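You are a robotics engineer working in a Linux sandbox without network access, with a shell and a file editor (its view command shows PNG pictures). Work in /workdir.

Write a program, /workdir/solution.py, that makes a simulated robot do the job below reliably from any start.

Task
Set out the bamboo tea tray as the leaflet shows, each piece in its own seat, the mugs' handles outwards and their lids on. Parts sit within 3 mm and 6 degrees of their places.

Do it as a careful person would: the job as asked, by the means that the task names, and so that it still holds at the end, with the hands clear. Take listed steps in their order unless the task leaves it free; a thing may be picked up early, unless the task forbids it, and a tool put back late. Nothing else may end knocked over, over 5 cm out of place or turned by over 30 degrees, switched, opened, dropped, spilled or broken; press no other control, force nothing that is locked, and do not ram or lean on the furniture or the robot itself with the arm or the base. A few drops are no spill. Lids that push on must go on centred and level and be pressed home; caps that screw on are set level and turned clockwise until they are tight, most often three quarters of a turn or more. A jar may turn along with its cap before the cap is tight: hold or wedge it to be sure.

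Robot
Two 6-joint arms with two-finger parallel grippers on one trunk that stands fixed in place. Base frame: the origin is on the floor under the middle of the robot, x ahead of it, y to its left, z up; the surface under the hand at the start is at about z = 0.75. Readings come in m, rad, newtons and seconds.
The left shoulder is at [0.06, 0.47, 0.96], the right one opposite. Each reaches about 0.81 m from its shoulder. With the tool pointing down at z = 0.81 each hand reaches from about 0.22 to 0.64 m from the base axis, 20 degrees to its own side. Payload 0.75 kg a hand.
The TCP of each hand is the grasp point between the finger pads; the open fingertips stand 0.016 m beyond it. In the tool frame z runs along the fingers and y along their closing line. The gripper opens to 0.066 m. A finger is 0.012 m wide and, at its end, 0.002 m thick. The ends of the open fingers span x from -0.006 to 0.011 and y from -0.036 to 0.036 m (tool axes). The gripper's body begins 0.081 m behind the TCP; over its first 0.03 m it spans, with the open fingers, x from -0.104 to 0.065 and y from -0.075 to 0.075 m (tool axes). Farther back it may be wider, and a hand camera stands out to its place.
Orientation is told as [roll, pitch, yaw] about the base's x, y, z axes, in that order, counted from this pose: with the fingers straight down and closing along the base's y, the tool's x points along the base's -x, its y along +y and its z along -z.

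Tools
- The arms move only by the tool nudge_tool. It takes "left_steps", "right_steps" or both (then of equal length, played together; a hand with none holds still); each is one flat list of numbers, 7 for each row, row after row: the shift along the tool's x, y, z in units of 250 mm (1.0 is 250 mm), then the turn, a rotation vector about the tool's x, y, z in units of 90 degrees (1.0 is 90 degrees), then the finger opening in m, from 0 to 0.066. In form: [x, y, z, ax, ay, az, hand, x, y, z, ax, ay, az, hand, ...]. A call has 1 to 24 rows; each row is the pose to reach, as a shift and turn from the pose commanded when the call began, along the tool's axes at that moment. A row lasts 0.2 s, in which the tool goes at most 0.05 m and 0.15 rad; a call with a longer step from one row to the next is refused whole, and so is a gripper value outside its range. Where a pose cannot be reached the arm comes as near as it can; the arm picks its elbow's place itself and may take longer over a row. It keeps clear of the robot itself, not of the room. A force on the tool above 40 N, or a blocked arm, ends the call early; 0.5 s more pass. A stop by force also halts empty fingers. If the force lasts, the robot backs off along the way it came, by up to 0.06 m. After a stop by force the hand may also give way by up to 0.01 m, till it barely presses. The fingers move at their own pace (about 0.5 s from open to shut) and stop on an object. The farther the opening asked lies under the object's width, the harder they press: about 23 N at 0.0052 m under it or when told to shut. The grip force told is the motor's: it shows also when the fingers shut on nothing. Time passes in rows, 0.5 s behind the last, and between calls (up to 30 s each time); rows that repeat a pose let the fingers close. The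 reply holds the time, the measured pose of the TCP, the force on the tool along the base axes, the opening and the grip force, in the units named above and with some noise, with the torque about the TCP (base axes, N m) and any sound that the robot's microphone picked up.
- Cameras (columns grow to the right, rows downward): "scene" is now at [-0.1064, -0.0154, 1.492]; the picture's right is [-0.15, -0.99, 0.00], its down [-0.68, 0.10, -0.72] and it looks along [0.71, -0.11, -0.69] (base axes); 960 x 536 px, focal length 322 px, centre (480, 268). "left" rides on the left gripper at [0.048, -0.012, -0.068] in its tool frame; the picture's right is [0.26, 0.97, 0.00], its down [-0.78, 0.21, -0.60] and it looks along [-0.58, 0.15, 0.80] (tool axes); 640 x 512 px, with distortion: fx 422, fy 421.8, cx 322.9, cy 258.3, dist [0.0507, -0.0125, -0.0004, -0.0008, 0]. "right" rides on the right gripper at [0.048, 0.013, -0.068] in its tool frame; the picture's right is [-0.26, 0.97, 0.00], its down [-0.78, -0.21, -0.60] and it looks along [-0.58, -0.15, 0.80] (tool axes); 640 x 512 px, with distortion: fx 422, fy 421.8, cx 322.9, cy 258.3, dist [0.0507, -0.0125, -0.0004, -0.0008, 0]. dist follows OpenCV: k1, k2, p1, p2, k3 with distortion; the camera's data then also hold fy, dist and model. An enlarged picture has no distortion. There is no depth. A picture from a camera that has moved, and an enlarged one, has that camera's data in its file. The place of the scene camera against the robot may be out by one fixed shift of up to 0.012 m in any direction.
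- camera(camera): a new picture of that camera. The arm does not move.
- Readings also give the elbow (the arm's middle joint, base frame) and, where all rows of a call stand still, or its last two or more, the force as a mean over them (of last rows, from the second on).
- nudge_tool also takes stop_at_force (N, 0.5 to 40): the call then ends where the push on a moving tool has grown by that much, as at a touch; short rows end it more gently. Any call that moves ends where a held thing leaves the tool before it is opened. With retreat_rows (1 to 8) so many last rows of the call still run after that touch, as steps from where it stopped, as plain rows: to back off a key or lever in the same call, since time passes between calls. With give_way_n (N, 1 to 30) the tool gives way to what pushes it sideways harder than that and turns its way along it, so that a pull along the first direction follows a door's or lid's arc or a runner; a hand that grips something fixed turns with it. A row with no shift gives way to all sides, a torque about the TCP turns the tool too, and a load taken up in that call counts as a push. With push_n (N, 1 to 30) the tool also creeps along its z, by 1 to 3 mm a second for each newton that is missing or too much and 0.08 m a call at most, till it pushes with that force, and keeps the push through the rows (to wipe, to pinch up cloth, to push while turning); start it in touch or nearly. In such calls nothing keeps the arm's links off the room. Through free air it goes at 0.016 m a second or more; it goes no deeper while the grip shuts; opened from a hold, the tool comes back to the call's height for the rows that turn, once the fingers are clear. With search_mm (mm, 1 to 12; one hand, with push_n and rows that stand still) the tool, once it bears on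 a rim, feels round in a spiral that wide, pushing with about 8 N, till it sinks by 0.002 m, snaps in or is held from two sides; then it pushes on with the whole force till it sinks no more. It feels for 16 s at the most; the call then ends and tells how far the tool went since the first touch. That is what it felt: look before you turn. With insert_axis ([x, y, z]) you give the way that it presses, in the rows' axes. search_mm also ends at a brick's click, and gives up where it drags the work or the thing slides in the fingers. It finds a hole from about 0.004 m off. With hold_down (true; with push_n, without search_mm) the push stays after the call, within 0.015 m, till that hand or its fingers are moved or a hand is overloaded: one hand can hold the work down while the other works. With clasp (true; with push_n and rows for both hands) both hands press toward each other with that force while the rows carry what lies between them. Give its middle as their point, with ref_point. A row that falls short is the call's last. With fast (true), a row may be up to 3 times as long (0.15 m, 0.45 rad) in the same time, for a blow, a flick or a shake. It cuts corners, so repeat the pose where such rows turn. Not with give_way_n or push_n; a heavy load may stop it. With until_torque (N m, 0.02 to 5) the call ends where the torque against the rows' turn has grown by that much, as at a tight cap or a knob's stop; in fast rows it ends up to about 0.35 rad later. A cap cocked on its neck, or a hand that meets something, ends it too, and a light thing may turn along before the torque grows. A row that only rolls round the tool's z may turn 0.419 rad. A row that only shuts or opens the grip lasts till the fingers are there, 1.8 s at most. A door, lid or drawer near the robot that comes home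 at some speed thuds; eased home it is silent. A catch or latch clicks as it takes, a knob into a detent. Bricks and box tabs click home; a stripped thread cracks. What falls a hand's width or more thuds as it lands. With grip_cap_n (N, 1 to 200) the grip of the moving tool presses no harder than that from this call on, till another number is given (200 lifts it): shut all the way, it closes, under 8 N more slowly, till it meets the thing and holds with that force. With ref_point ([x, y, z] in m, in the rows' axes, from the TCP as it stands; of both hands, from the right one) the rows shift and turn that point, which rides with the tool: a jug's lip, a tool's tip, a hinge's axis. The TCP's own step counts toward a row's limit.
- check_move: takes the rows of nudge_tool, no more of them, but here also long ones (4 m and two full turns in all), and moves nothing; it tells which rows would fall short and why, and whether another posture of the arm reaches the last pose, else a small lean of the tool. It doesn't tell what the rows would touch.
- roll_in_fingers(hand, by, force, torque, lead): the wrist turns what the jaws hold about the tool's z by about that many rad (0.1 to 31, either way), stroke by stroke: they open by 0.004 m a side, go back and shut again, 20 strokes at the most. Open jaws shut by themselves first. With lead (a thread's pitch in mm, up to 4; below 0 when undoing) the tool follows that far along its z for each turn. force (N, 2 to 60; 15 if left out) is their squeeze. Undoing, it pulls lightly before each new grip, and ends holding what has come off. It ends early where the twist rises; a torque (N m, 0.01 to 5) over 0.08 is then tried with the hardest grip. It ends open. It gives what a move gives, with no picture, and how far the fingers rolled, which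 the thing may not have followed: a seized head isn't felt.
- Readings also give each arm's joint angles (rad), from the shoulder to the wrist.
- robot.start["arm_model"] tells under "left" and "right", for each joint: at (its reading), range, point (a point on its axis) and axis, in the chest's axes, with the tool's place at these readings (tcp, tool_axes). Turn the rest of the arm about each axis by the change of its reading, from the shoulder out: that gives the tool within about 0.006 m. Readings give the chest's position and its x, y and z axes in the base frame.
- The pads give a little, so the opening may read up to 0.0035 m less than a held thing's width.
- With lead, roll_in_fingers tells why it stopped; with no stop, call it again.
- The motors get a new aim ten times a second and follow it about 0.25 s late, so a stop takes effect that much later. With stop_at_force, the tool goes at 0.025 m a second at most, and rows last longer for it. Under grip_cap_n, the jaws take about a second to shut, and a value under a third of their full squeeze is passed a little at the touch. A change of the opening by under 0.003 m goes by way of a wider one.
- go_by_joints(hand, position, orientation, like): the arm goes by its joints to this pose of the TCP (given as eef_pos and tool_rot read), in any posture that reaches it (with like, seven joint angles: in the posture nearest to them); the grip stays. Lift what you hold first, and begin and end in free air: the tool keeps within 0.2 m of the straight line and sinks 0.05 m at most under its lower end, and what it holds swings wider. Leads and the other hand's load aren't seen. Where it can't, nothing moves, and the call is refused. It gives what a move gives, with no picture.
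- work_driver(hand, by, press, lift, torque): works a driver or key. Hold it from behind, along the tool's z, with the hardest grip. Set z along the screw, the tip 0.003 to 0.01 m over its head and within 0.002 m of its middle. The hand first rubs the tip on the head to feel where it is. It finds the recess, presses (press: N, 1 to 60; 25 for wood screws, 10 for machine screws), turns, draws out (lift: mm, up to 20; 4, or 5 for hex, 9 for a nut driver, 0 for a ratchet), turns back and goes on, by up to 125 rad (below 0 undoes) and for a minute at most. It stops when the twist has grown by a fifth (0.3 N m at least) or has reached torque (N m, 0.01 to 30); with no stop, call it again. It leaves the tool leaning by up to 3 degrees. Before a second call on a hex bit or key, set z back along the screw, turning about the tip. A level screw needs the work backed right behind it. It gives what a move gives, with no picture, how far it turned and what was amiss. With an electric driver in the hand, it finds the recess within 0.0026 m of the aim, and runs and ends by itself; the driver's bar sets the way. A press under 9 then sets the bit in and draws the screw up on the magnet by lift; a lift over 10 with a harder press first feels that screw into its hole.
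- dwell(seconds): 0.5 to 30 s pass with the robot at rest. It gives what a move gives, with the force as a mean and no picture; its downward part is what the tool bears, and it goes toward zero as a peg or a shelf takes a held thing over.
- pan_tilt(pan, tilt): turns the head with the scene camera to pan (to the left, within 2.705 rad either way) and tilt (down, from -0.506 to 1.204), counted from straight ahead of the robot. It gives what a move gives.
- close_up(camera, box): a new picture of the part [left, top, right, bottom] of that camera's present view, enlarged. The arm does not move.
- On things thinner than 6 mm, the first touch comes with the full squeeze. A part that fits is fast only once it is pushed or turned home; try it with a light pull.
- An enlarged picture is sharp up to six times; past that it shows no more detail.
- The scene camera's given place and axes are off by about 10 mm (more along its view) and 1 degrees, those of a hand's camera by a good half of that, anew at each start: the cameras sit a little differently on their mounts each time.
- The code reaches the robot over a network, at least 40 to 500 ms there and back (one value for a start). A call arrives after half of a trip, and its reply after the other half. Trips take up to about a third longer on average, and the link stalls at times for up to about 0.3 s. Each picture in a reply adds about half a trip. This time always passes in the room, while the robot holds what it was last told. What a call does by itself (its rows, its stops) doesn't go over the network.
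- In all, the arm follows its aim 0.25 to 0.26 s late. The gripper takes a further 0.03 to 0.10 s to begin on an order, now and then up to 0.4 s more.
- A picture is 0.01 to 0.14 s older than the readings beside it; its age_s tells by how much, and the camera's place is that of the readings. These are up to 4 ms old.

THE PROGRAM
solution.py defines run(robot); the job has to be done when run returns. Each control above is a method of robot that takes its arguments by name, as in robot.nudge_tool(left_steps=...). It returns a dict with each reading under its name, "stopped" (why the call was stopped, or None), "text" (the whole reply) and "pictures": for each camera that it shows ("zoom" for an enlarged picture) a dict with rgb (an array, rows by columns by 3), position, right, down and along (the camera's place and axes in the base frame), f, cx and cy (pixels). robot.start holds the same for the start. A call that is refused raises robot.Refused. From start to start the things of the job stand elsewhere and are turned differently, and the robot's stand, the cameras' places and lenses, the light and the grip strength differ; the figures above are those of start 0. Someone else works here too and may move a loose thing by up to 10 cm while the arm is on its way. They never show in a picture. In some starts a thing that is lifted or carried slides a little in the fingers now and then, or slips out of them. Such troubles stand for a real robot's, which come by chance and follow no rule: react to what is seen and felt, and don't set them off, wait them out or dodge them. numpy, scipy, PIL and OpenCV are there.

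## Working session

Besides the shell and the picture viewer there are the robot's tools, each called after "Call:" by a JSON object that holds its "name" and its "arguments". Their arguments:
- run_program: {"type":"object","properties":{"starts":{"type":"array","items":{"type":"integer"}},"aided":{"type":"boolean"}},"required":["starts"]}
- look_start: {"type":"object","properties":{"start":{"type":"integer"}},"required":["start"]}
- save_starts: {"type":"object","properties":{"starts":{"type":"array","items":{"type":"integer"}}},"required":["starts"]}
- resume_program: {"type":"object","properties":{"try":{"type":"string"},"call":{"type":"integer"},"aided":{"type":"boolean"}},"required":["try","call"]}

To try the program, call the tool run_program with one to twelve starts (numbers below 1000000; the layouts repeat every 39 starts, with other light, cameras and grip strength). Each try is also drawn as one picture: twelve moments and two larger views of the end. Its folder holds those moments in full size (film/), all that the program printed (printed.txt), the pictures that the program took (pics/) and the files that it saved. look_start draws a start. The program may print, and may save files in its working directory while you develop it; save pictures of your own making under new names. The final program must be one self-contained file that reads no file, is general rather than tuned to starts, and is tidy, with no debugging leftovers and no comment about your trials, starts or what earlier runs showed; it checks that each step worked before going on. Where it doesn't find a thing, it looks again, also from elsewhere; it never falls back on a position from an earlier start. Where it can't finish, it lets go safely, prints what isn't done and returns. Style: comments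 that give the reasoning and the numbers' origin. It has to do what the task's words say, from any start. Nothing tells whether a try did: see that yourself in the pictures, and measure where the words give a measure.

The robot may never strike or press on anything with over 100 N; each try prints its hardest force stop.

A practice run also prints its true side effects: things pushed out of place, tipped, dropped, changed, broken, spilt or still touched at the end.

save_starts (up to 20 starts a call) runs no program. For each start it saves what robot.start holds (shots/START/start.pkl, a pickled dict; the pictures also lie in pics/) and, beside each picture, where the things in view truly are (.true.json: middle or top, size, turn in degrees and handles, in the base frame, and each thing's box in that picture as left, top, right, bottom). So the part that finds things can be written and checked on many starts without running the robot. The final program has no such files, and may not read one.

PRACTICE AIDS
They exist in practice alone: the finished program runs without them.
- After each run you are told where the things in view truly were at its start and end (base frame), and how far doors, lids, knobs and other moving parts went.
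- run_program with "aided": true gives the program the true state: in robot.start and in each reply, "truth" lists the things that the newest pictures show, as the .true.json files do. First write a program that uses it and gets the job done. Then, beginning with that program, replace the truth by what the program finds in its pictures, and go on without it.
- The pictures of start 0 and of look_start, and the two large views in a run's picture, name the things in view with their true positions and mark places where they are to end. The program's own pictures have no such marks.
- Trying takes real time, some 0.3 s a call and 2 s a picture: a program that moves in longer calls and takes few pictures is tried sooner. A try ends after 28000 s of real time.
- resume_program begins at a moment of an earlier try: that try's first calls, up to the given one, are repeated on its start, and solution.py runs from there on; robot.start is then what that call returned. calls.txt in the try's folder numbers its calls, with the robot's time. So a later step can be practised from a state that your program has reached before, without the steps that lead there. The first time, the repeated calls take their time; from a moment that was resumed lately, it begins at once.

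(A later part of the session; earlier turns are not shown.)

```bash
cd /workdir && cat src/a_geom.py src/c_mesh.py src/c_things.py
```

```text
import collections
import contextlib
import functools
import itertools

import cv2
import numpy as np
from scipy.spatial import Delaunay
from scipy.spatial.transform import Rotation

MM = 0.001
DEG = np.pi / 180
X, Y, Z = np.eye(3)
TABLE_Z = 0.75
SIDES = ("left", "right")


# --------------------------------------------------------------------------
# Rigid motions.  A pose is a 4x4 matrix; a twist is (turn, shift) in the base
# frame, so that a point p moves by turn x p + shift.
# --------------------------------------------------------------------------

def turn(vector):
    return cv2.Rodrigues(np.asarray(vector, float))[0]


def turn_vector(rot):
    return Rotation.from_matrix(rot).as_rotvec()


def turn_angle(a, b):
    """The angle between the orientations of two poses."""
    return float(np.arccos(np.clip((np.sum(a[:3, :3] * b[:3, :3]) - 1) / 2, -1, 1)))


def pose_of(rot=None, pos=None):
    pose = np.eye(4)
    if rot is not None:
        pose[:3, :3] = rot
    if pos is not None:
        pose[:3, 3] = pos
    return pose


def inv(pose):
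    out = np.zeros_like(pose)
    out[..., :3, :3] = np.swapaxes(pose[..., :3, :3], -1, -2)
    out[..., :3, 3] = -np.einsum("...ij,...j->...i", out[..., :3, :3], pose[..., :3, 3])
    out[..., 3, 3] = 1
    return out


def apply(pose, points):
    return points @ pose[:3, :3].T + pose[:3, 3]


def shifted(pose, shift):
    out = pose.copy()
    out[..., :3, 3] += shift
    return out


def small_pose(six):
    """The pose of a turn (first three numbers) and a shift (last three)."""
    return pose_of(turn(six[:3]), six[3:])


def six_of(pose):
    return np.concatenate([turn_vector(pose[:3, :3]), pose[:3, 3]])


def between(a, b, part):
    """The pose at that part of the straight way from a to b."""
    rot = a[:3, :3] @ turn(part * turn_vector(a[:3, :3].T @ b[:3, :3]))
    return pose_of(rot, a[:3, 3] + part * (b[:3, 3] - a[:3, 3]))


def skew(v):
    return np.array([[0, -v[2], v[1]], [v[2], 0, -v[0]], [-v[1], v[0], 0]])


def twist_map(pose):
    """Maps a small turn and shift along a pose's own axes to a base twist."""
    rot = pose[:3, :3]
    out = np.zeros((6, 6))
    out[:3, :3] = out[3:, 3:] = rot
    out[3:, :3] = skew(pose[:3, 3]) @ rot
    return out


def unit(v):
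    return v / (np.linalg.norm(v, axis=-1, keepdims=True) + 1e-12)


def wrapped(angle):
    return (angle + np.pi) % (2 * np.pi) - np.pi


def upright_turn(axis):
    """The least turn that brings an axis onto the vertical."""
    cross = np.cross(axis, Z)
    if np.linalg.norm(cross) < 1e-6:
        return np.eye(3) if axis[2] > 0 else turn(np.pi * X)
    return turn(unit(cross) * np.arccos(np.clip(axis[2], -1, 1)))


# --------------------------------------------------------------------------
# Surfaces.  A patch is (corners, colour): a flat convex polygon in mm whose
# corners run counter-clockwise as seen from outside.
# --------------------------------------------------------------------------

def circle(x, y, radius, count=36):
    a = np.arange(count) * 2 * np.pi / count
    return np.column_stack([x + radius * np.cos(a), y + radius * np.sin(a)])


def oblong(x, y, size_x, size_y, corner=0.0):
    """A rectangle about (x, y), with rounded corners if asked."""
    points = []
    for k, (sx, sy) in enumerate([(1, 1), (-1, 1), (-1, -1), (1, -1)]):
        middle = np.array([x + sx * (size_x / 2 - corner), y + sy * (size_y / 2 - corner)])
        for a in (k + np.linspace(0, 1, 5 if corner else 1)) * np.pi / 2:
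            points.append(middle + corner * np.array([np.cos(a), np.sin(a)]))
    return np.array(points)


def at_height(outline, z):
    return np.column_stack([outline, np.full(len(outline), float(z))])


def lofted(rings, colour, capped=True):
    """The skin over a row of rings with equally many corners, lowest first."""
    patches = []
    for k, (low, high) in enumerate(zip(rings, rings[1:])):
        paint = colour[k] if isinstance(colour, list) else colour
        for i in range(len(low)):
            j = (i + 1) % len(low)
            patches.append((np.array([low[i], low[j], high[j], high[i]]), paint))
    if capped:
        ends = (colour[0], colour[-1]) if isinstance(colour, list) else (colour, colour)
        patches += [(rings[0][::-1], ends[0]), (rings[-1], ends[1])]
    return patches


def block(low, high, colour):
    low, high = np.array(low, float), np.array(high, float)
    outline = oblong(*(low + high)[:2] / 2, *(high - low)[:2])
    return lofted([at_height(outline, low[2]), at_height(outline, high[2])], colour)


def turned(profile, colour, count=36):
    """A solid of revolution; the (radius, z) profile runs from the foot over the top."""
    return lofted([at_height(circle(0, 0, r, count), z) for r, z in profile], colour)


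def encloses(outline, points):
    contour = outline.astype(np.float32)
    return np.array([cv2.pointPolygonTest(contour, (float(x), float(y)), False) > 0
                     for x, y in points])


def subdivided(outline, step):
    ends = np.roll(outline, -1, axis=0)
    return np.vstack([np.linspace(a, b, int(np.linalg.norm(b - a) / step) + 1, endpoint=False)
                      for a, b in zip(outline, ends)])


def flat_face(outline, holes, z, colour):
    """A level face with holes.  Rims are cut finely enough to be Delaunay edges."""
    points = np.vstack([outline] + holes)
    triangles = points[Delaunay(points).simplices]
    middles = triangles.mean(axis=1)
    keep = encloses(outline, middles)
    for hole in holes:
        keep &= ~encloses(hole, middles)
    return [(at_height(t, z), colour) for t in triangles[keep]]


def slab(outline, low, high, colour, pockets=(), step=20.0):
    """A plate with pockets, each an (outline, height of the floor)."""
    outline = subdivided(outline, step)
    pockets = [(subdivided(rim, step), floor) for rim, floor in pockets]
    patches = lofted([at_height(outline, low), at_height(outline, high)], colour, False)
    patches += flat_face(outline, [rim for rim, _ in pockets], high, colour)
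    patches += [(corners[::-1], colour) for corners, _ in flat_face(outline, [], low, colour)]
    for rim, floor in pockets:
        # Less light reaches into a pocket, and the less the deeper it is.
        dim = np.exp(-0.15 - 0.02 * (high - floor))
        paint = tuple(dim * c for c in colour)
        patches += lofted([at_height(rim, high), at_height(rim, floor)], paint, False)
        patches += flat_face(rim, [], floor, paint)
    return patches


def tube(path, radius, colour, count=14):
    """A round bar along a path in the x-z plane."""
    path = np.array(path, float)
    rings = []
    for (x, z), (tx, tz) in zip(path, unit(np.gradient(path, axis=0))):
        across = circle(0, 0, radius, count)
        rings.append([x, 0, z] + across[:, :1] * [tz, 0, -tx] + across[:, 1:] * Y)
    return lofted(rings, colour)


def moved(patches, rot=np.eye(3), shift=(0, 0, 0)):
    order = 1 if np.linalg.det(rot) > 0 else -1
    return [((corners @ rot.T + shift)[::order], colour) for corners, colour in patches]


class Mesh:
    """Triangles in metres, with the edges at which a picture can show a step."""

    CREASE = np.cos(50 * DEG)

    def __init__(self, patches, valleys=False):
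        corners, colours = [], []
        for polygon, colour in patches:
            for k in range(1, len(polygon) - 1):
                corners.append([polygon[0], polygon[k], polygon[k + 1]])
                colours.append(colour)
        corners = np.array(corners, float)
        normals = np.cross(corners[:, 1] - corners[:, 0], corners[:, 2] - corners[:, 0])
        areas = np.linalg.norm(normals, axis=1) / 2
        solid = areas > 1e-6
        self.areas = areas[solid] * MM ** 2
        self.normals = unit(normals[solid])
        self.colours = np.array(colours, float)[solid]
        points, index = np.unique(corners[solid].reshape(-1, 3).round(4) + 0.0, axis=0,
                                  return_inverse=True)
        self.points = points * MM
        self.triangles = index.reshape(-1, 3)
        self.bounds = np.array(list(itertools.product(*zip(self.points.min(axis=0),
                                                           self.points.max(axis=0)))))
        self.middle = self.bounds.mean(axis=0)
        self.radius = np.linalg.norm(self.points - self.middle, axis=1).max()
        sides = {}
        for face, (a, b, c) in enumerate(self.triangles.tolist()):
            for pair in ((a, b), (b, c), (c, a)):
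                sides.setdefault((min(pair), max(pair)), []).append(face)
        shared = [(pair, faces) for pair, faces in sides.items() if len(faces) == 2]
        edges = np.array([pair for pair, _ in shared])
        faces = np.array([faces for _, faces in shared])
        bend = np.sum(self.normals[faces[:, 0]] * self.normals[faces[:, 1]], axis=1)
        repaint = np.any(self.colours[faces[:, 0]] != self.colours[faces[:, 1]], axis=1)
        # Valleys mostly lie in the dark of a hollow, so they are left out unless asked for.
        middles = self.points[self.triangles[faces]].mean(axis=2)
        ridge = np.sum(self.normals[faces[:, 0]] * (middles[:, 1] - middles[:, 0]), axis=1) < 0
        keep = (bend < 0.9999) & (ridge | valleys)
        self.edges, self.edge_faces = edges[keep], faces[keep]
        self.creased = ((bend < self.CREASE) | repaint)[keep]

    def surface_points(self, spacing):
        """Points spread over the surface about that far apart."""
        rng = np.random.default_rng(0)
        count = int(6 * self.areas.sum() / spacing ** 2) + 50
        corners = self.points[self.triangles[rng.choice(len(self.areas), count,
                                                        p=self.areas / self.areas.sum())]]
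        points = np.vstack([self.points,
                            np.einsum("nk,nkj->nj", rng.dirichlet([1, 1, 1], count), corners)])
        return points[np.unique(np.round(points / spacing), axis=0, return_index=True)[1]]


class Body:
    """A mesh at a pose.  A veil is known only roughly: it hides things but has no edges."""

    def __init__(self, mesh, pose, veil=False):
        self.mesh, self.pose, self.veil = mesh, pose, veil
# --------------------------------------------------------------------------
# The things of the job.  Sizes are in mm and were measured by fitting these
# models to enlarged camera pictures; colours are those of a lit, level face.
# Each frame has its origin in the middle of the foot and z up.
# --------------------------------------------------------------------------

COUNTER = (64, 56, 42)
BAMBOO = (128, 103, 60)
FELT = (74, 100, 114)
WOOD = (98, 54, 33)
CHINA = (170, 166, 155)
STEEL = (115, 113, 108)
FOIL = (46, 83, 137)
RED, YELLOW, GREEN = (135, 46, 40), (169, 130, 36), (53, 106, 58)
BLACK = (22, 22, 21)

TRAY_TOP, BLOCK_TOP, MAT_TOP = 16, 40, 8
STICK_HOLES = [(95, 108), (95, 146), (45, 108), (45, 146)]
MILK_POCKETS = [(90, -128), (32, -128)]
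MUG_POCKETS = [(-62, 96), (-62, -96)]
ORGANISER_POCKET = (75, -3)
SPOON_GROOVES = (24, -24)
DIVIDER_GROOVES = (25, -25)
RACK_HOLES = [(-114.5, y) for y in (75, 25, -25, -75)]
DIVIDER_SLOTS = [(-34.5, 90), (-34.5, 40)]


def dimmed(colour):
    return tuple(0.8 * c for c in colour)


def box(low, high):
    """A solid for the distance checks: (is round, middle, half sizes)."""
    low, high = np.array(low) * MM, np.array(high) * MM
    return False, (low + high) / 2, (high - low) / 2


def ring(inner, outer, low, high, x=0, y=0):
    """An upright tube; its half sizes are half the wall, the wall's radius and half the height."""
    inner = inner or -outer
    return (True, np.array([x, y, (low + high) / 2]) * MM,
            np.array([outer - inner, outer + inner, high - low]) * MM / 2)


class Kind:
    """What the things of one sort share.

    spins: how many turns about its z leave it alike (0 for a round thing).
    rests: the axes of its own that can point up when it lies loose.
    twins: turns that leave it so nearly alike that each has to be tried on a picture.
    """

    def __init__(self, name, patches, solids, colours, spins=1, rests=(Z,), mass=0.02, twins=()):
        self.name, self.solids, self.colours = name, solids, colours
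        self.spins, self.rests, self.mass = spins, [unit(np.array(r, float)) for r in rests], mass
        self.mesh = Mesh(patches, valleys=name == "lid")
        self.skin = self.mesh.surface_points(max(5 * MM, self.mesh.radius / 7))
        self.girth = np.median(np.ptp(self.mesh.bounds, axis=0))
        self.is_board = self.girth > 0.2
        # The share of its edges that a picture usually confirms; things hide part of a board.
        self.usual = 0.65 if self.is_board else 0.85
        self.plain = 0.25 if name == "divider" else 0.5  # edge-on, a divider shows little colour
        self.twins = [pose_of(turn(angle * DEG * Z)) for angle in twins]

    def likes(self, count=24):
        """The turns in its own frame that leave it alike."""
        angles = np.linspace(0, 2 * np.pi, self.spins or count, endpoint=False)
        return np.array([pose_of(turn(a * Z)) for a in angles])

    def apart(self, a, b):
        """The angle between two orientations, leaving out the turns that change nothing."""
        if self.spins == 0:
            return float(np.arccos(np.clip(a[:3, 2] @ b[:3, 2], -1, 1)))
        return min(turn_angle(a[:3, :3] @ like[:3, :3], b) for like in self.likes())

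    def aligned(self, pose, like):
        """The same thing in the same place, with its frame turned as nearly like another as can be."""
        relative = pose[:3, :3].T @ like[:3, :3]
        angle = np.arctan2(relative[1, 0] - relative[0, 1], relative[0, 0] + relative[1, 1])
        if self.spins:
            angle = np.round(angle * self.spins / (2 * np.pi)) * 2 * np.pi / self.spins
        return pose @ pose_of(turn(angle * Z))


def tray_kind():
    groove = np.array([(-114, -8.3), (-32, -8.3), (-32, -15.2), (14, -15.2),
                       (14, 15.2), (-32, 15.2), (-32, 8.3), (-114, 8.3)])
    pockets = ([(circle(x, y, 34), 4) for x, y in MUG_POCKETS]
               + [(circle(x, y, 16.4, 28), 4) for x, y in MILK_POCKETS]
               + [(groove + [0, y], 11) for y in SPOON_GROOVES]
               + [(oblong(*ORGANISER_POCKET, 44, 156), 6)])
    patches = slab(oblong(0, 0, 240, 340, 12), 0, TRAY_TOP, BAMBOO, pockets, 19.3)
    patches += slab(oblong(70, 127, 84, 70, 4), TRAY_TOP, BLOCK_TOP, BAMBOO,
                    [(circle(x, y, 6.8, 20), TRAY_TOP + 1) for x, y in STICK_HOLES], 19.3)
    return Kind("tray", patches, [box((-120, -170, 0), (120, 170, TRAY_TOP)),
                                  box((28, 92, 0), (112, 162, BLOCK_TOP))], [BAMBOO])


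def left_mat_kind():
    patches = slab(oblong(0, 0, 340, 234.5, 10), 0, MAT_TOP, FELT, step=500)
    solids = [box((-170, -117, 0), (170, 117, MAT_TOP))]
    for x, length in ((123, 28), (24.5, 20), (-37.5, 28), (-136, 20)):  # rests for the spoons
        patches += slab(oblong(x, 0, length, 23, 1), MAT_TOP, 14, FELT, step=500)
        solids.append(box((x - length / 2, -11.5, 0), (x + length / 2, 11.5, 14)))
    return Kind("left mat", patches, solids, [FELT])


def right_mat_kind():
    patches = slab(oblong(0, 0, 310, 234.5, 10), 0, MAT_TOP, FELT, step=500)
    patches += slab(oblong(-114.5, 0, 30, 180, 5), MAT_TOP, 32, FELT,
                    [(circle(x, y, 6.8, 20), MAT_TOP + 1) for x, y in RACK_HOLES], 19.3)
    solids = [box((-155, -117, 0), (155, 117, MAT_TOP)), box((-130, -90, 0), (-99, 90, 32))]
    for x, y in DIVIDER_SLOTS:
        patches += slab(oblong(x, y, 46, 14.5, 2), MAT_TOP, 22, FELT,
                        [(oblong(x, y, 35, 5), MAT_TOP + 1)], 9.3)
        solids.append(box((x - 23, y - 7.5, 0), (x + 23, y + 7.5, 22)))
    return Kind("right mat", patches, solids, [FELT])


def stick_kind(name, colour):
    profile = [(4.7, 0), (6, 3), (6, 82), (4.7, 85)]
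    return Kind(name, turned(profile, colour, 20), [ring(0, 6, 0, 85)], [colour], 0, (Z, X), 0.005)


def organiser_kind():
    side = [(15, -73)]
    for y in sorted(DIVIDER_GROOVES):
        side += [(15, y - 2.5), (17.5, y - 2.5), (17.5, y + 2.5), (15, y + 2.5)]
    side = np.array(side + [(15, 73)])
    patches = slab(oblong(0, 0, 42, 154), 0, 40, WOOD, [(np.vstack([side, -side]), 4)], 7.3)
    solids = [box((15, -77, 0), (21, 77, 40)), box((-21, -77, 0), (-15, 77, 40)),
              box((-21, 73, 0), (21, 77, 40)), box((-21, -77, 0), (21, -73, 40)),
              box((-21, -77, 0), (21, 77, 4))]
    return Kind("organiser", patches, solids, [WOOD], 2, (Z, X, -Z), 0.08)


def cuboid_kind(name, size, colour, rests):
    low, high = (-size[0] / 2, -size[1] / 2, 0), (size[0] / 2, size[1] / 2, size[2])
    return Kind(name, block(low, high, colour), [box(low, high)], [colour], 2, rests)


def milk_kind():
    profile = [(13.8, 0), (14.7, 1), (17.4, 25.2), (19.5, 25.2), (19.5, 26)]
    return Kind("milk", turned(profile, [CHINA, CHINA, FOIL, FOIL], 28),
                [ring(0, 15.5, 0, 13), ring(0, 17, 13, 25), ring(0, 19.5, 24.5, 26)],
                [FOIL, CHINA], 0, (Z, (0.98, 0, 0.19), -Z), 0.015)


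def mug_kind():
    bend = np.linspace(0, np.pi / 2, 5)
    handle = ([(31, 21.3)] + [(45.4 + 16.6 * np.sin(a), 41 - 16.6 * np.cos(a)) for a in bend]
              + [(50 + 12 * np.cos(a), 58.3 + 12 * np.sin(a)) for a in bend] + [(32, 70.3)])
    profile = [(28.3, 0), (31.9, 3.6), (34, 85), (30, 85), (28, 5)]
    patches = turned(profile, [CHINA] * 3 + [dimmed(CHINA)]) + tube(handle, 4.9, CHINA)
    solids = [ring(29.7, 33.8, 55, 85), ring(28.5, 33, 0, 55), ring(0, 31, 0, 5),
              box((33, -5, 18), (67, 5, 75))]
    return Kind("mug", patches, solids, [CHINA], 1, (Z, Y, -Z), 0.22, range(20, 360, 20))


def spoon_kind():
    def rim(scale, z):
        return at_height(circle(0, 0, scale, 28) * [20, 12.9] + [42, 0], z)

    def section(x, half, top):
        return np.array([(x, -half, top - 3), (x, half, top - 3), (x, half, top), (x, -half, top)])

    shine = (150, 148, 140)
    patches = lofted([rim(0.3, 0), rim(0.75, 2.6), rim(1, 6.4)], shine)
    patches += lofted([section(-61.5, 4.1, 3), section(-56, 5, 3.3), section(6.7, 2.6, 11.3),
                       section(23, 2.7, 7.3)], shine)
    solids = [box((22, -12, 1), (62, 12, 6.4)), box((-25, -3.3, 5), (22, 3.3, 11)),
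              box((-62, -5, 0), (-25, 5, 7))]
    return Kind("spoon", patches, solids, [CHINA], 1, (Z, -Z))


def infuser_kind():
    profile = [(21.8, 0), (24, 2.3), (28, 52), (33, 52), (33, 54.5), (28, 54.5), (28, 64),
               (24.5, 64), (21, 3)]
    patches = turned(profile, [dimmed(STEEL)] * 3 + [STEEL] * 4 + [dimmed(STEEL)])
    solids = [ring(24.5, 28, 30, 64), ring(22, 26, 0, 30), ring(0, 24, 0, 3), ring(26, 33, 52, 55.5)]
    return Kind("infuser", patches, solids, [CHINA], 0, (Z, (0.985, 0, 0.17), -Z), 0.05)


def lid_kind():
    profile = [(23, 0), (23, 5), (30, 5), (30, 10.1), (28.7, 11.4), (8, 11.4), (8, 26), (6, 28)]
    patches = turned(profile, [WOOD, WOOD, dimmed(WOOD), WOOD, WOOD, dimmed(WOOD), WOOD])
    solids = [ring(0, 23, 0, 5), ring(0, 30, 5, 11.4), ring(0, 8, 11, 28)]
    return Kind("lid", patches, solids, [WOOD], 0, (Z, (0.6, 0, -0.8)), 0.025)


KINDS = {kind.name: kind for kind in (
    tray_kind(), left_mat_kind(), right_mat_kind(), organiser_kind(), milk_kind(), mug_kind(),
    spoon_kind(), infuser_kind(), lid_kind(),
    stick_kind("sugar stick", CHINA), stick_kind("coffee stick", WOOD),
    cuboid_kind("divider", (34, 4, 52), BAMBOO, (Y,)),
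    cuboid_kind("red carton", (27, 43, 64), RED, (Z, X, Y)),
    cuboid_kind("yellow carton", (27, 43, 64), YELLOW, (Z, X, Y)),
    cuboid_kind("green carton", (27, 43, 64), GREEN, (Z, X, Y)))}


def distances(solids, points):
    """From each point to the nearest of some solids; negative inside."""
    nearest = np.full(len(points), np.inf)
    for is_round, middle, half in solids:
        local = points - middle
        if is_round:
            over = np.column_stack([np.abs(np.hypot(local[:, 0], local[:, 1]) - half[1]) - half[0],
                                    np.abs(local[:, 2]) - half[2]])
        else:
            over = np.abs(local) - half
        outside = np.linalg.norm(np.maximum(over, 0), axis=1)
        nearest = np.minimum(nearest, outside + np.minimum(over.max(axis=1), 0))
    return nearest


# --------------------------------------------------------------------------
# The hand, in mm along the tool's axes, fitted to its outline in the pictures.
# --------------------------------------------------------------------------

# Sections of a finger: z, its span in x, and its inner and outer face counted
# from half the opening.  The inner face slopes by 6 degrees, so the tips grip.
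FINGER = [(-47, -25.4, 24.6, 7.0, 26.6), (-30, -18.8, 17.7, 4.9, 23.1),
          (-10, -11.3, 14.0, 2.7, 14.0), (17.2, -1.2, 8.7, 0.0, 1.6)]
FINGER_ROOT = ((-28, 7, -66), (33, 28, -46))
PAD = np.array([3.7, 0, 14]) * MM  # where the tips bear on what they hold
WIDE_OPEN = 66 * MM
HAND_BLOCKS = [((-26, -77, -100), (22, 77, -66)),  # rail
               ((-42, -35, -140), (30, 35, -93)),  # motor
               ((-108, -23, -136), (-40, 23, -92)),  # unused camera housing
               ((-36, -36, -235), (36, 36, -140))]  # wrist
CAMERA_BLOCK = ((22, -2, -92), (68, 28, -64))  # on the right hand; mirrored on the left


def finger_patches():
    return lofted([np.array([(a, inner, z), (b, inner, z), (b, outer, z), (a, outer, z)])
                   for z, a, b, inner, outer in FINGER], BLACK)


def both_fingers(patches, opening):
    return [patch for sign in (1, -1) for patch in
            moved(patches, np.diag([1, sign, 1]), (0, sign * opening / 2 / MM, 0))]


def hand_patches(side):
    camera = moved(block(*CAMERA_BLOCK, BLACK), np.diag([1, 1 if side == "right" else -1, 1]))
    return [patch for low, high in HAND_BLOCKS for patch in block(low, high, BLACK)] + camera


HANDS = {side: Mesh(hand_patches(side)) for side in SIDES}
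LIMB = Mesh(block((-42, -42, -40), (42, 42, 340), BLACK))  # upper arm or forearm, from its joint on
```

View /workdir/start0/pics/000_scene.png

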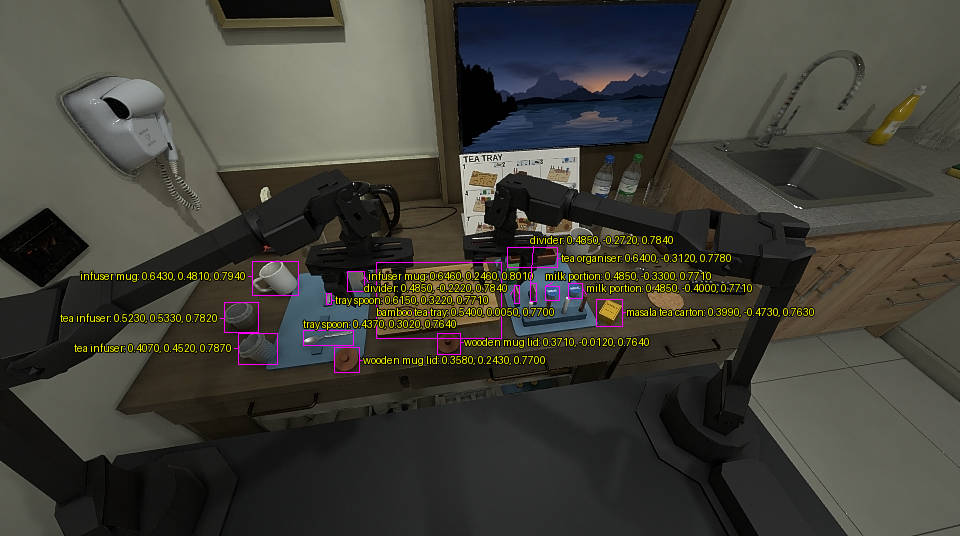

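```bash
cd /workdir && cat src/d_view.py src/e_kin.py
```

```text
# --------------------------------------------------------------------------
# Pictures: what the models should look like, and where their edges really are.
# --------------------------------------------------------------------------

def told_pose(picture):
    """A camera's pose as told; the columns are the picture's right, down and along."""
    axes = np.column_stack([picture["right"], picture["down"], picture["along"]])
    return pose_of(Rotation.from_matrix(axes).as_matrix(), picture["position"])


class View:
    """An undistorted picture, and the camera whose estimated pose goes with it."""

    def __init__(self, picture, camera):
        self.camera = camera
        self.focal = float(picture["f"])
        self.centre = np.array([picture["cx"], picture["cy"]], float)
        rgb = np.ascontiguousarray(picture["rgb"])
        self.size = np.array(rgb.shape[1::-1])
        if picture.get("dist") is not None:
            lens = np.array([[self.focal, 0, self.centre[0]],
                             [0, picture.get("fy", self.focal), self.centre[1]], [0, 0, 1]])
            ideal = lens.copy()
            ideal[1, 1] = self.focal
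            maps = cv2.initUndistortRectifyMap(lens, np.array(picture["dist"], float), None, ideal,
                                               rgb.shape[1::-1], cv2.CV_32FC2)
            rgb = cv2.remap(rgb, *maps, cv2.INTER_LINEAR, borderMode=cv2.BORDER_REPLICATE)
        else:
            self.centre -= 0.5  # told from the picture's corner; used from the first pixel's middle
        self.rgb = rgb
        self.soft = cv2.GaussianBlur(rgb.astype(np.float32), (0, 0), 0.7)

    @property
    def pose(self):
        return self.camera.pose

    def local(self, points):
        pose = self.pose
        return (points - pose[:3, 3]) @ pose[:3, :3]

    def pixels(self, points):
        local = self.local(points)
        return self.centre + self.focal * local[..., :2] / np.maximum(local[..., 2:], 1e-4)

    def rays(self, pixels):
        """The directions through pixels in the camera's axes, of depth one."""
        flat = (pixels - self.centre) / self.focal
        return np.concatenate([flat, np.ones(flat.shape[:-1] + (1,))], axis=-1)

    def on_level(self, pixels, z):
        rays = self.rays(np.asarray(pixels, float)) @ self.pose[:3, :3].T
        return self.pose[:3, 3] + rays * (z - self.pose[2, 3]) / rays[..., 2:]

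    def inside(self, pixels, border=0.0):
        return np.all((pixels >= border) & (pixels <= self.size - 1 - border), axis=-1)

    def sample(self, pixels, image=None):
        """Colours at an (n, m, 2) array of places."""
        return cv2.remap(self.soft if image is None else image, pixels.astype(np.float32), None,
                         cv2.INTER_LINEAR, borderMode=cv2.BORDER_REPLICATE)


class Sight:
    """The faces that a view has in front of it around some pixels, ready for casting rays."""

    def __init__(self, view, bodies, pixels):
        self.view = view
        low, high = pixels.min(axis=0, initial=1e9) - 2, pixels.max(axis=0, initial=-1e9) + 2
        corners, owners, colours = [np.zeros((0, 3, 3))], [np.zeros(0, int)], [np.zeros((0, 3))]
        back = inv(view.pose)
        for index, body in enumerate(bodies):
            mesh, relative = body.mesh, back @ body.pose
            bounds = apply(relative, mesh.bounds)
            if bounds[:, 2].max() < 0:
                continue
            if bounds[:, 2].min() > 0.002:
                flat = view.centre + view.focal * bounds[:, :2] / bounds[:, 2:]
                if np.any(flat.min(axis=0) > high) or np.any(flat.max(axis=0) < low):
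                    continue
            local = apply(relative, mesh.points)[mesh.triangles]
            facing = np.sum(mesh.normals @ relative[:3, :3].T * local[:, 0], axis=1) < 0
            facing &= local[:, :, 2].max(axis=1) > 0.004
            corners.append(local[facing])
            owners.append(np.full(facing.sum(), index))
            # The light comes from above: upright faces show about 0.6 of a level one.
            lit = 0.6 + 0.4 * np.maximum(mesh.normals[facing] @ body.pose[2, :3], -0.3)
            colours.append(mesh.colours[facing] * lit[:, None])
        self.corners, self.owners = np.vstack(corners), np.concatenate(owners)
        self.colours = np.vstack(colours)
        depth = self.corners[:, :, 2:]
        flat = view.centre + view.focal * self.corners[:, :, :2] / np.maximum(depth, 1e-4)
        near = depth.min(axis=1) < 0.002
        self.low = np.where(near, -1e9, flat.min(axis=1)).astype(np.float32)
        self.high = np.where(near, 1e9, flat.max(axis=1)).astype(np.float32)

    def cast(self, pixels):
        """Depth, owner (-1 for none) and expected colour of what each pixel shows."""
        depth = np.full(len(pixels), np.inf)
        owner = np.full(len(pixels), -1)
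        colour = np.tile(np.array(COUNTER, float), (len(pixels), 1))
        flat = pixels.astype(np.float32)
        pairs = [np.zeros((2, 0), int)]
        for part in np.array_split(np.argsort(flat[:, 0]), len(flat) // 150 + 1):
            if not len(part):
                continue
            faces = np.flatnonzero(np.all((self.low <= flat[part].max(axis=0))
                                          & (self.high >= flat[part].min(axis=0)), axis=1))
            u, v = flat[part, :1], flat[part, 1:]
            low, high = self.low[faces], self.high[faces]
            i, j = np.nonzero((u >= low[:, 0]) & (u <= high[:, 0])
                              & (v >= low[:, 1]) & (v <= high[:, 1]))
            pairs.append(np.array([part[i], faces[j]]))
        ray, face = np.hstack(pairs)
        way = self.view.rays(pixels)[ray]
        a, b, c = np.moveaxis(self.corners[face], 1, 0)
        bc = np.cross(b, c)
        parts = [np.einsum("ij,ij->i", way, side) for side in (bc, np.cross(c, a), np.cross(a, b))]
        hit = (parts[0] <= 0) & (parts[1] <= 0) & (parts[2] <= 0) & (sum(parts) < 0)
        far = np.einsum("ij,ij->i", a, bc)[hit] / sum(parts)[hit]
        order = np.argsort(-far)
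        order = order[far[order] > 0.004]
        ray, face = ray[hit][order], face[hit][order]
        depth[ray], owner[ray], colour[ray] = far[order], self.owners[face], self.colours[face]
        return depth, owner, colour


def outline_points(view, body, spacing, most):
    """Points along a body's creases and outlines, with their normals in the picture."""
    mesh = body.mesh
    eye = apply(inv(body.pose), view.pose[:3, 3])
    facing = np.sum(mesh.normals * (eye - mesh.points[mesh.triangles[:, 0]]), axis=1) > 0
    first, second = facing[mesh.edge_faces].T
    ends = apply(body.pose, mesh.points[mesh.edges[(first != second) | (mesh.creased & first)]])
    ends = ends[view.local(ends)[:, :, 2].min(axis=1) > 0.012]
    flat = view.pixels(ends)
    near = np.all((flat.max(axis=1) > -150) & (flat.min(axis=1) < view.size + 150), axis=1)
    ends, flat = ends[near], flat[near]
    way = flat[:, 1] - flat[:, 0]
    length = np.minimum(np.linalg.norm(way, axis=1), view.size[0])
    total = np.cumsum(length)
    if not len(total):
        return np.zeros((0, 3)), np.zeros((0, 2))
    step = max(spacing, total[-1] / most)
    marks = np.arange(step / 2, total[-1], step)
    edge = np.searchsorted(total, marks)
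    part = 1 - (total[edge] - marks) / length[edge]
    points = ends[edge, 0] + part[:, None] * (ends[edge, 1] - ends[edge, 0])
    return points, unit(way[edge][:, ::-1] * [1, -1])


def brightness_and_hue(logs):
    """Splits log colours into brightness and two numbers that shade leaves alone."""
    return logs.mean(axis=-1), np.stack([(logs[..., 0] - logs[..., 2]) / 2 ** 0.5,
                                         (2 * logs[..., 1] - logs[..., 0] - logs[..., 2]) / 6 ** 0.5],
                                        axis=-1)


def log_colour(rgb):
    return np.log(np.maximum(rgb, 0) + 8.0)  # the offset calms the grain in dark places


class Edges:
    """The edge points of a body that a view should show, with the step in colour at each."""

    def __init__(self, view, body, others, spacing=4.0, most=500):
        self.view = view
        points, normals = outline_points(view, body, spacing, most)
        pixels = view.pixels(points)
        self.total = len(points)
        keep = np.flatnonzero(view.inside(pixels, 6))
        bodies = [body] + others
        sight = Sight(view, bodies, pixels[keep])
        depth = view.local(points[keep])[:, 2]
        keep = keep[sight.cast(pixels[keep])[0] > depth - 0.7 * MM]
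        offsets = 1.3 * normals[keep]
        depth, owner, colour = sight.cast(np.vstack([pixels[keep] - offsets, pixels[keep] + offsets]))
        veiled = np.array([each.veil for each in bodies] + [False])[owner].reshape(2, -1).any(axis=0)
        before, after = log_colour(colour).reshape(2, -1, 3)
        shown = ~veiled & (np.abs(after - before).max(axis=1) > 0.02)
        # Two like faces, one behind the other, still part at an outline.
        shown |= ~veiled & (np.ptp(np.minimum(depth, 9).reshape(2, -1), axis=0) > 5 * MM)
        keep = keep[shown]
        self.points, self.normals, self.pixels = points[keep], normals[keep], pixels[keep]
        self.step_light = (after - before)[shown].mean(axis=1)
        paints = colour.reshape(2, -1, 3)[:, shown]
        hued = (paints.max(axis=2) > BLACK[0] + 0.1).all(axis=0)  # black takes on any hue around it
        self.step_hue = 0.8 * brightness_and_hue(np.log(paints[1] / paints[0]))[1] * hued[:, None]

    def __len__(self):
        return len(self.points)

    def likeness(self, before, after, rows=slice(None)):
        """How well the step between two colours suits each edge's expected one (0 to 1)."""
        light, hue = brightness_and_hue(log_colour(after) - log_colour(before))
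        want_light, want_hue = self.step_light[rows, None], self.step_hue[rows, None]
        wanted = np.linalg.norm(want_hue, axis=-1)
        strength = np.sqrt(light ** 2 + 2.5 * np.sum(hue ** 2, axis=-1))
        # Blur and colour cast scale a change of hue, so its direction counts, not its size.
        along = np.sum(hue * unit(want_hue), axis=-1)
        stray = np.linalg.norm(hue - np.clip(along, 0.25 * wanted, 1.3 * wanted)[..., None]
                               * unit(want_hue), axis=-1)
        # A sheen pales the brighter face, so a foreseen step in brightness excuses some hue.
        foreseen = np.sqrt(np.maximum(light * want_light, 0))
        fit = 1 / (1 + (stray / (0.05 + 0.1 * wanted + 0.1 * np.abs(light) + 0.2 * foreseen)) ** 2)
        # Where the hue must change, that tells an edge from a shadow's.  Elsewhere the
        # brightness has to do: shade can reverse its step, but seldom a large one.
        by_hue = np.clip(wanted / 0.1 - 0.8, 0, 1)
        sign = np.where(light * want_light < 0, 0.15 + 0.7 * np.exp(-np.abs(want_light) / 0.2), 1.0)
        fit *= (by_hue * np.clip(along / (0.3 * wanted + 1e-6), 0.1, 1) * (0.7 + 0.3 * sign)
                + (1 - by_hue) * sign)
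        return fit * strength ** 2 / (strength ** 2 + 0.07 ** 2)

    def best_shift(self, covariance):
        """The shift of all points in the picture that suits it best, and the search's pitch."""
        rows = np.linspace(0, len(self) - 1, min(len(self), 110)).astype(int)
        spread = np.sqrt(np.diag(covariance))
        reach = np.minimum(3 * spread + 2, 90)
        pitch = max(1.5, np.sqrt(reach.prod()) / 13)
        image = cv2.GaussianBlur(self.view.soft, (0, 0), 0.45 * pitch)
        axes = [np.arange(-(r // pitch), r // pitch + 1) * pitch for r in reach]
        shifts = np.stack(np.meshgrid(*axes), axis=-1).reshape(-1, 2)
        places = self.pixels[rows, None] + shifts
        across = (0.8 + 0.7 * pitch) * self.normals[rows, None]
        score = self.likeness(self.view.sample(places - across, image),
                              self.view.sample(places + across, image), rows)
        score = np.where(self.view.inside(places), score, score.mean()).mean(axis=0)
        unlikely = np.sum(shifts @ np.linalg.inv(covariance + np.eye(2)) * shifts, axis=1)
        return shifts[np.argmax(score - 0.004 * unlikely)], pitch

    def search(self, shifts, reach):
        """Steps in colour along each normal: their offsets and their likeness, best first."""
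        marks = np.arange(-reach - 3, reach + 3.1, 0.5)
        middle = self.pixels + shifts
        tangents = self.normals[:, ::-1] * [1, -1]
        line = middle[:, None] + marks[None, :, None] * self.normals[:, None]
        profile = sum(self.view.sample(line + k * tangents[:, None]) for k in (-1.5, 0, 1.5)) / 3
        slope = np.linalg.norm(profile[:, 2:] - profile[:, :-2], axis=-1)[:, 3:-3]
        like = self.likeness(profile[:, :-8], profile[:, 8:])[:, 1:-1]
        left, mid, right = slope[:, :-2], slope[:, 1:-1], slope[:, 2:]
        like *= (mid > left) & (mid >= right) & self.view.inside(line[:, 5:-5], 2)
        # Sharpening draws a faint false step on both sides of each strong one.
        like *= np.minimum(1.6 * mid / (cv2.dilate(mid, np.ones((1, 15))) + 1e-6), 1) ** 3
        offsets = marks[5:-5] + 0.25 * (left - right) / np.minimum(left - 2 * mid + right, -1e-6)
        offsets += np.sum(shifts * self.normals, axis=1)[:, None]
        best = np.argsort(-like, axis=1)[:, :5]
        self.offsets = np.take_along_axis(offsets, best, axis=1)
        self.likes = np.take_along_axis(like, best, axis=1)

    def gradients(self, directions):
        """How far each point moves along a direction of the picture, per twist of its body."""
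        local = self.view.local(self.points)
        flat = local[:, :2] / local[:, 2:]
        way = np.column_stack([directions, -np.sum(directions * flat, axis=1)])
        way = (way * self.view.focal / local[:, 2:]) @ self.view.pose[:3, :3].T
        return np.hstack([np.cross(self.points, way), way])

    def matches(self, expected, spread):
        """Each point's offset to its likeliest step, and the trust in it (0 to 1)."""
        weights = self.likes * np.exp(-0.5 * ((self.offsets - expected[:, None])
                                              / np.reshape(spread, (-1, 1))) ** 2)
        best = np.argmax(weights, axis=1)
        rows = np.arange(len(best))
        top = weights[rows, best]
        return self.offsets[rows, best], top / (weights.sum(axis=1) + 0.25)

    def confirmed(self, expected):
        """How well each point has a step at the expected offset that runs along its edge."""
        likes = self.likes * np.exp(-0.5 * (self.offsets - expected[:, None]) ** 2)
        middle = self.pixels + expected[:, None] * self.normals
        ways = np.stack([self.normals, self.normals[:, ::-1] * [1, -1]], axis=1)
        across, along = np.sum((self.view.sample(middle[:, None] + 1.2 * ways)
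                                - self.view.sample(middle[:, None] - 1.2 * ways)) ** 2, axis=-1).T
        straight = np.clip((across / (across + along + 1e-6) - 0.55) / 0.3, 0, 1)
        return np.minimum(likes.max(axis=1) / 0.45, 1) * straight


class Fit:
    """A body's pose fitted to one view, starting from a guess with a covariance in its own axes.

    support: the share of its visible edges that the picture confirms.
    info, pull: curvature and slope of the picture's likelihood at the fitted pose.
    """

    FEWEST = 14  # edge points; fewer say nothing about a body

    def __init__(self, view, mesh, pose, prior, others):
        self.pose, self.support = pose, 0.0
        self.offset, self.info = np.zeros(6), np.zeros((6, 6))
        stiffness = np.linalg.inv(prior)
        doubt = prior
        for attempt in range(5):
            edges = Edges(view, Body(mesh, self.pose), others)
            self.count, self.total = len(edges), edges.total
            if self.count < self.FEWEST:
                self.support = 0.0
                return
            own = twist_map(self.pose)
            slopes = edges.gradients(edges.normals) @ own
            step = np.zeros(6)
            if attempt == 0:
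                step, doubt = self.slide(edges, own, prior)
            step = self.settle(edges, slopes, step, doubt, stiffness)
            self.offset += step
            self.pose = self.pose @ small_pose(step)
            moved = np.abs(slopes @ step).max()
            if moved < 1.5:
                break
            doubt = prior * min(1.0, (0.3 * moved) ** 2 / np.sum(slopes @ prior * slopes, axis=1).mean())
        self.pull = stiffness @ self.offset

    def evidence(self):
        """How much of the picture a found thing explains; most things stand upright."""
        return (self.merit - 0.35) * self.count * (1.3 if self.pose[2, 2] > 0.85 else 1.0)

    @staticmethod
    def slide(edges, own, prior):
        """Where the guess is vague, first finds the shift of the whole outline."""
        across = np.array([edges.gradients(np.tile(way, (len(edges), 1))).mean(axis=0)
                           for way in np.eye(2)]) @ own
        spread = across @ prior @ across.T
        if np.diag(spread).max() < 2.5 ** 2:
            return np.zeros(6), prior
        shift, pitch = edges.best_shift(spread)
        gain = prior @ across.T @ np.linalg.inv(spread + pitch ** 2 * np.eye(2))
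        return gain @ shift, prior - gain @ across @ prior

    def settle(self, edges, slopes, step, doubt, stiffness):
        """Pairs points with steps in colour, ever more narrowly, and solves for the pose."""
        own = twist_map(self.pose)
        shifts = np.column_stack([edges.gradients(np.tile(way, (len(edges), 1))) @ own @ step
                                  for way in np.eye(2)])
        spread = np.sqrt(np.sum(slopes @ doubt * slopes, axis=1))
        edges.search(shifts, int(min(2.5 * np.percentile(spread, 85) + 2, 24)))
        # Errors of model and blur run alike along an edge: some 60 points count, to half a pixel.
        worth = min(1.0, 60 / len(edges)) / 0.5 ** 2
        for narrowing in 0.65 ** np.arange(8):
            width = np.hypot(narrowing * spread, 0.7)
            offsets, trust = edges.matches(slopes @ step, width)
            weighted = slopes.T * trust * worth * (0.7 / width)
            self.info = weighted @ slopes
            step = np.linalg.solve(self.info + stiffness, weighted @ offsets - stiffness @ self.offset)
        self.confirmed, self.pixels = edges.confirmed(slopes @ step), edges.pixels + shifts
        self.support = self.confirmed.mean()
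        return step
# --------------------------------------------------------------------------
# The arms' geometry, from robot.start["arm_model"]: waist, shoulder, elbow,
# forearm roll, wrist pitch and wrist roll.  Here both arms count their angles
# alike; the left arm's readings have the opposite sign at three joints.
# --------------------------------------------------------------------------

SHOULDER = {"left": np.array([0.06, 0.47, 0.96]), "right": np.array([0.06, -0.47, 0.96])}
READING_SIGN = {"left": np.array([-1, 1, 1, -1, 1, -1]), "right": np.ones(6)}
UPPER_ARM = np.array([0.0596, 0.0, 0.30])
FOREARM = 0.30
ARM_SPAN = np.linalg.norm(UPPER_ARM) + FOREARM
WRIST_TO_TCP = 0.1998
FINGERS_DOWN = np.diag([-1.0, 1.0, -1.0])  # the tool's axes at roll, pitch and yaw zero


def about(axis, angles):
    """Rotation matrices about the y (1) or z (2) axis for an array of angles."""
    i, j = (axis + 1) % 3, (axis + 2) % 3
    out = np.zeros(np.shape(angles) + (3, 3))
    out[..., axis, axis] = 1
    out[..., i, i] = out[..., j, j] = np.cos(angles)
    out[..., j, i] = np.sin(angles)
    out[..., i, j] = -out[..., j, i]
    return out


def chain(side, joints):
    """The tool's pose, and each joint's axis and a point on it."""
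    rot, place = np.eye(3), SHOULDER[side]
    axes, places = [], []
    links = (0 * Z, UPPER_ARM, FOREARM * Z, 0 * Z, 0 * Z, WRIST_TO_TCP * Z)
    for angle, axis, link in zip(joints, (2, 1, 1, 2, 1, 2), links):
        axes.append(rot[:, axis])
        places.append(place)
        rot = rot @ about(axis, angle)
        place = place + rot @ link
    return pose_of(rot, place), np.array(axes), np.array(places)


def joint_twists(axes, places):
    """The tool's twist for a turn of each joint (6 x 6)."""
    return np.vstack([axes.T, np.cross(places, axes).T])


def joints_for(side, poses):
    """Joint angles (elbow up, wrist bent down) for tool poses, and the reach to spare."""
    wrist = poses[..., :3, 3] - WRIST_TO_TCP * poses[..., :3, 2] - SHOULDER[side]
    waist = np.arctan2(wrist[..., 1], wrist[..., 0])
    span = np.linalg.norm(wrist, axis=-1)
    upper, crank = np.linalg.norm(UPPER_ARM), np.arctan2(UPPER_ARM[0], UPPER_ARM[2])
    bend = np.arccos(np.clip((span ** 2 - upper ** 2 - FOREARM ** 2) / (2 * upper * FOREARM), -1, 1))
    shoulder = (np.arccos(wrist[..., 2] / span) - crank
                - np.arctan2(FOREARM * np.sin(bend), upper + FOREARM * np.cos(bend)))
    elbow = bend + crank
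    rest = np.swapaxes(about(2, waist) @ about(1, shoulder + elbow), -1, -2) @ poses[..., :3, :3]
    joints = np.stack([waist, shoulder, elbow, np.arctan2(rest[..., 1, 2], rest[..., 0, 2]),
                       np.arccos(np.clip(rest[..., 2, 2], -1, 1)),
                       np.arctan2(rest[..., 2, 1], -rest[..., 2, 0])], axis=-1)
    return joints, ARM_SPAN - span


def weight_torques(tool, axes, places, load=0.0):
    """What the links' weight puts on each joint (N m); masses as on arms of this size."""
    elbow, wrist = places[2], places[3]
    masses = [(0.8, 0.35 * places[1] + 0.65 * elbow, 2), (0.75, 0.35 * elbow + 0.65 * wrist, 4),
              (0.7, tool[:3, 3] - 0.11 * tool[:3, 2] - 0.012 * tool[:3, 0], 6),
              (load, tool[:3, 3], 6)]
    torques = np.zeros(6)
    for mass, point, count in masses:
        arms = point - places[:count]
        torques[:count] += 9.81 * mass * (axes[:count, 1] * arms[:, 0] - axes[:count, 0] * arms[:, 1])
    return torques


def read_pose(reading, side):
    rot = Rotation.from_euler("xyz", reading[side + "_tool_rot"]).as_matrix() @ FINGERS_DOWN
    return pose_of(rot, reading[side + "_eef_pos"])
```

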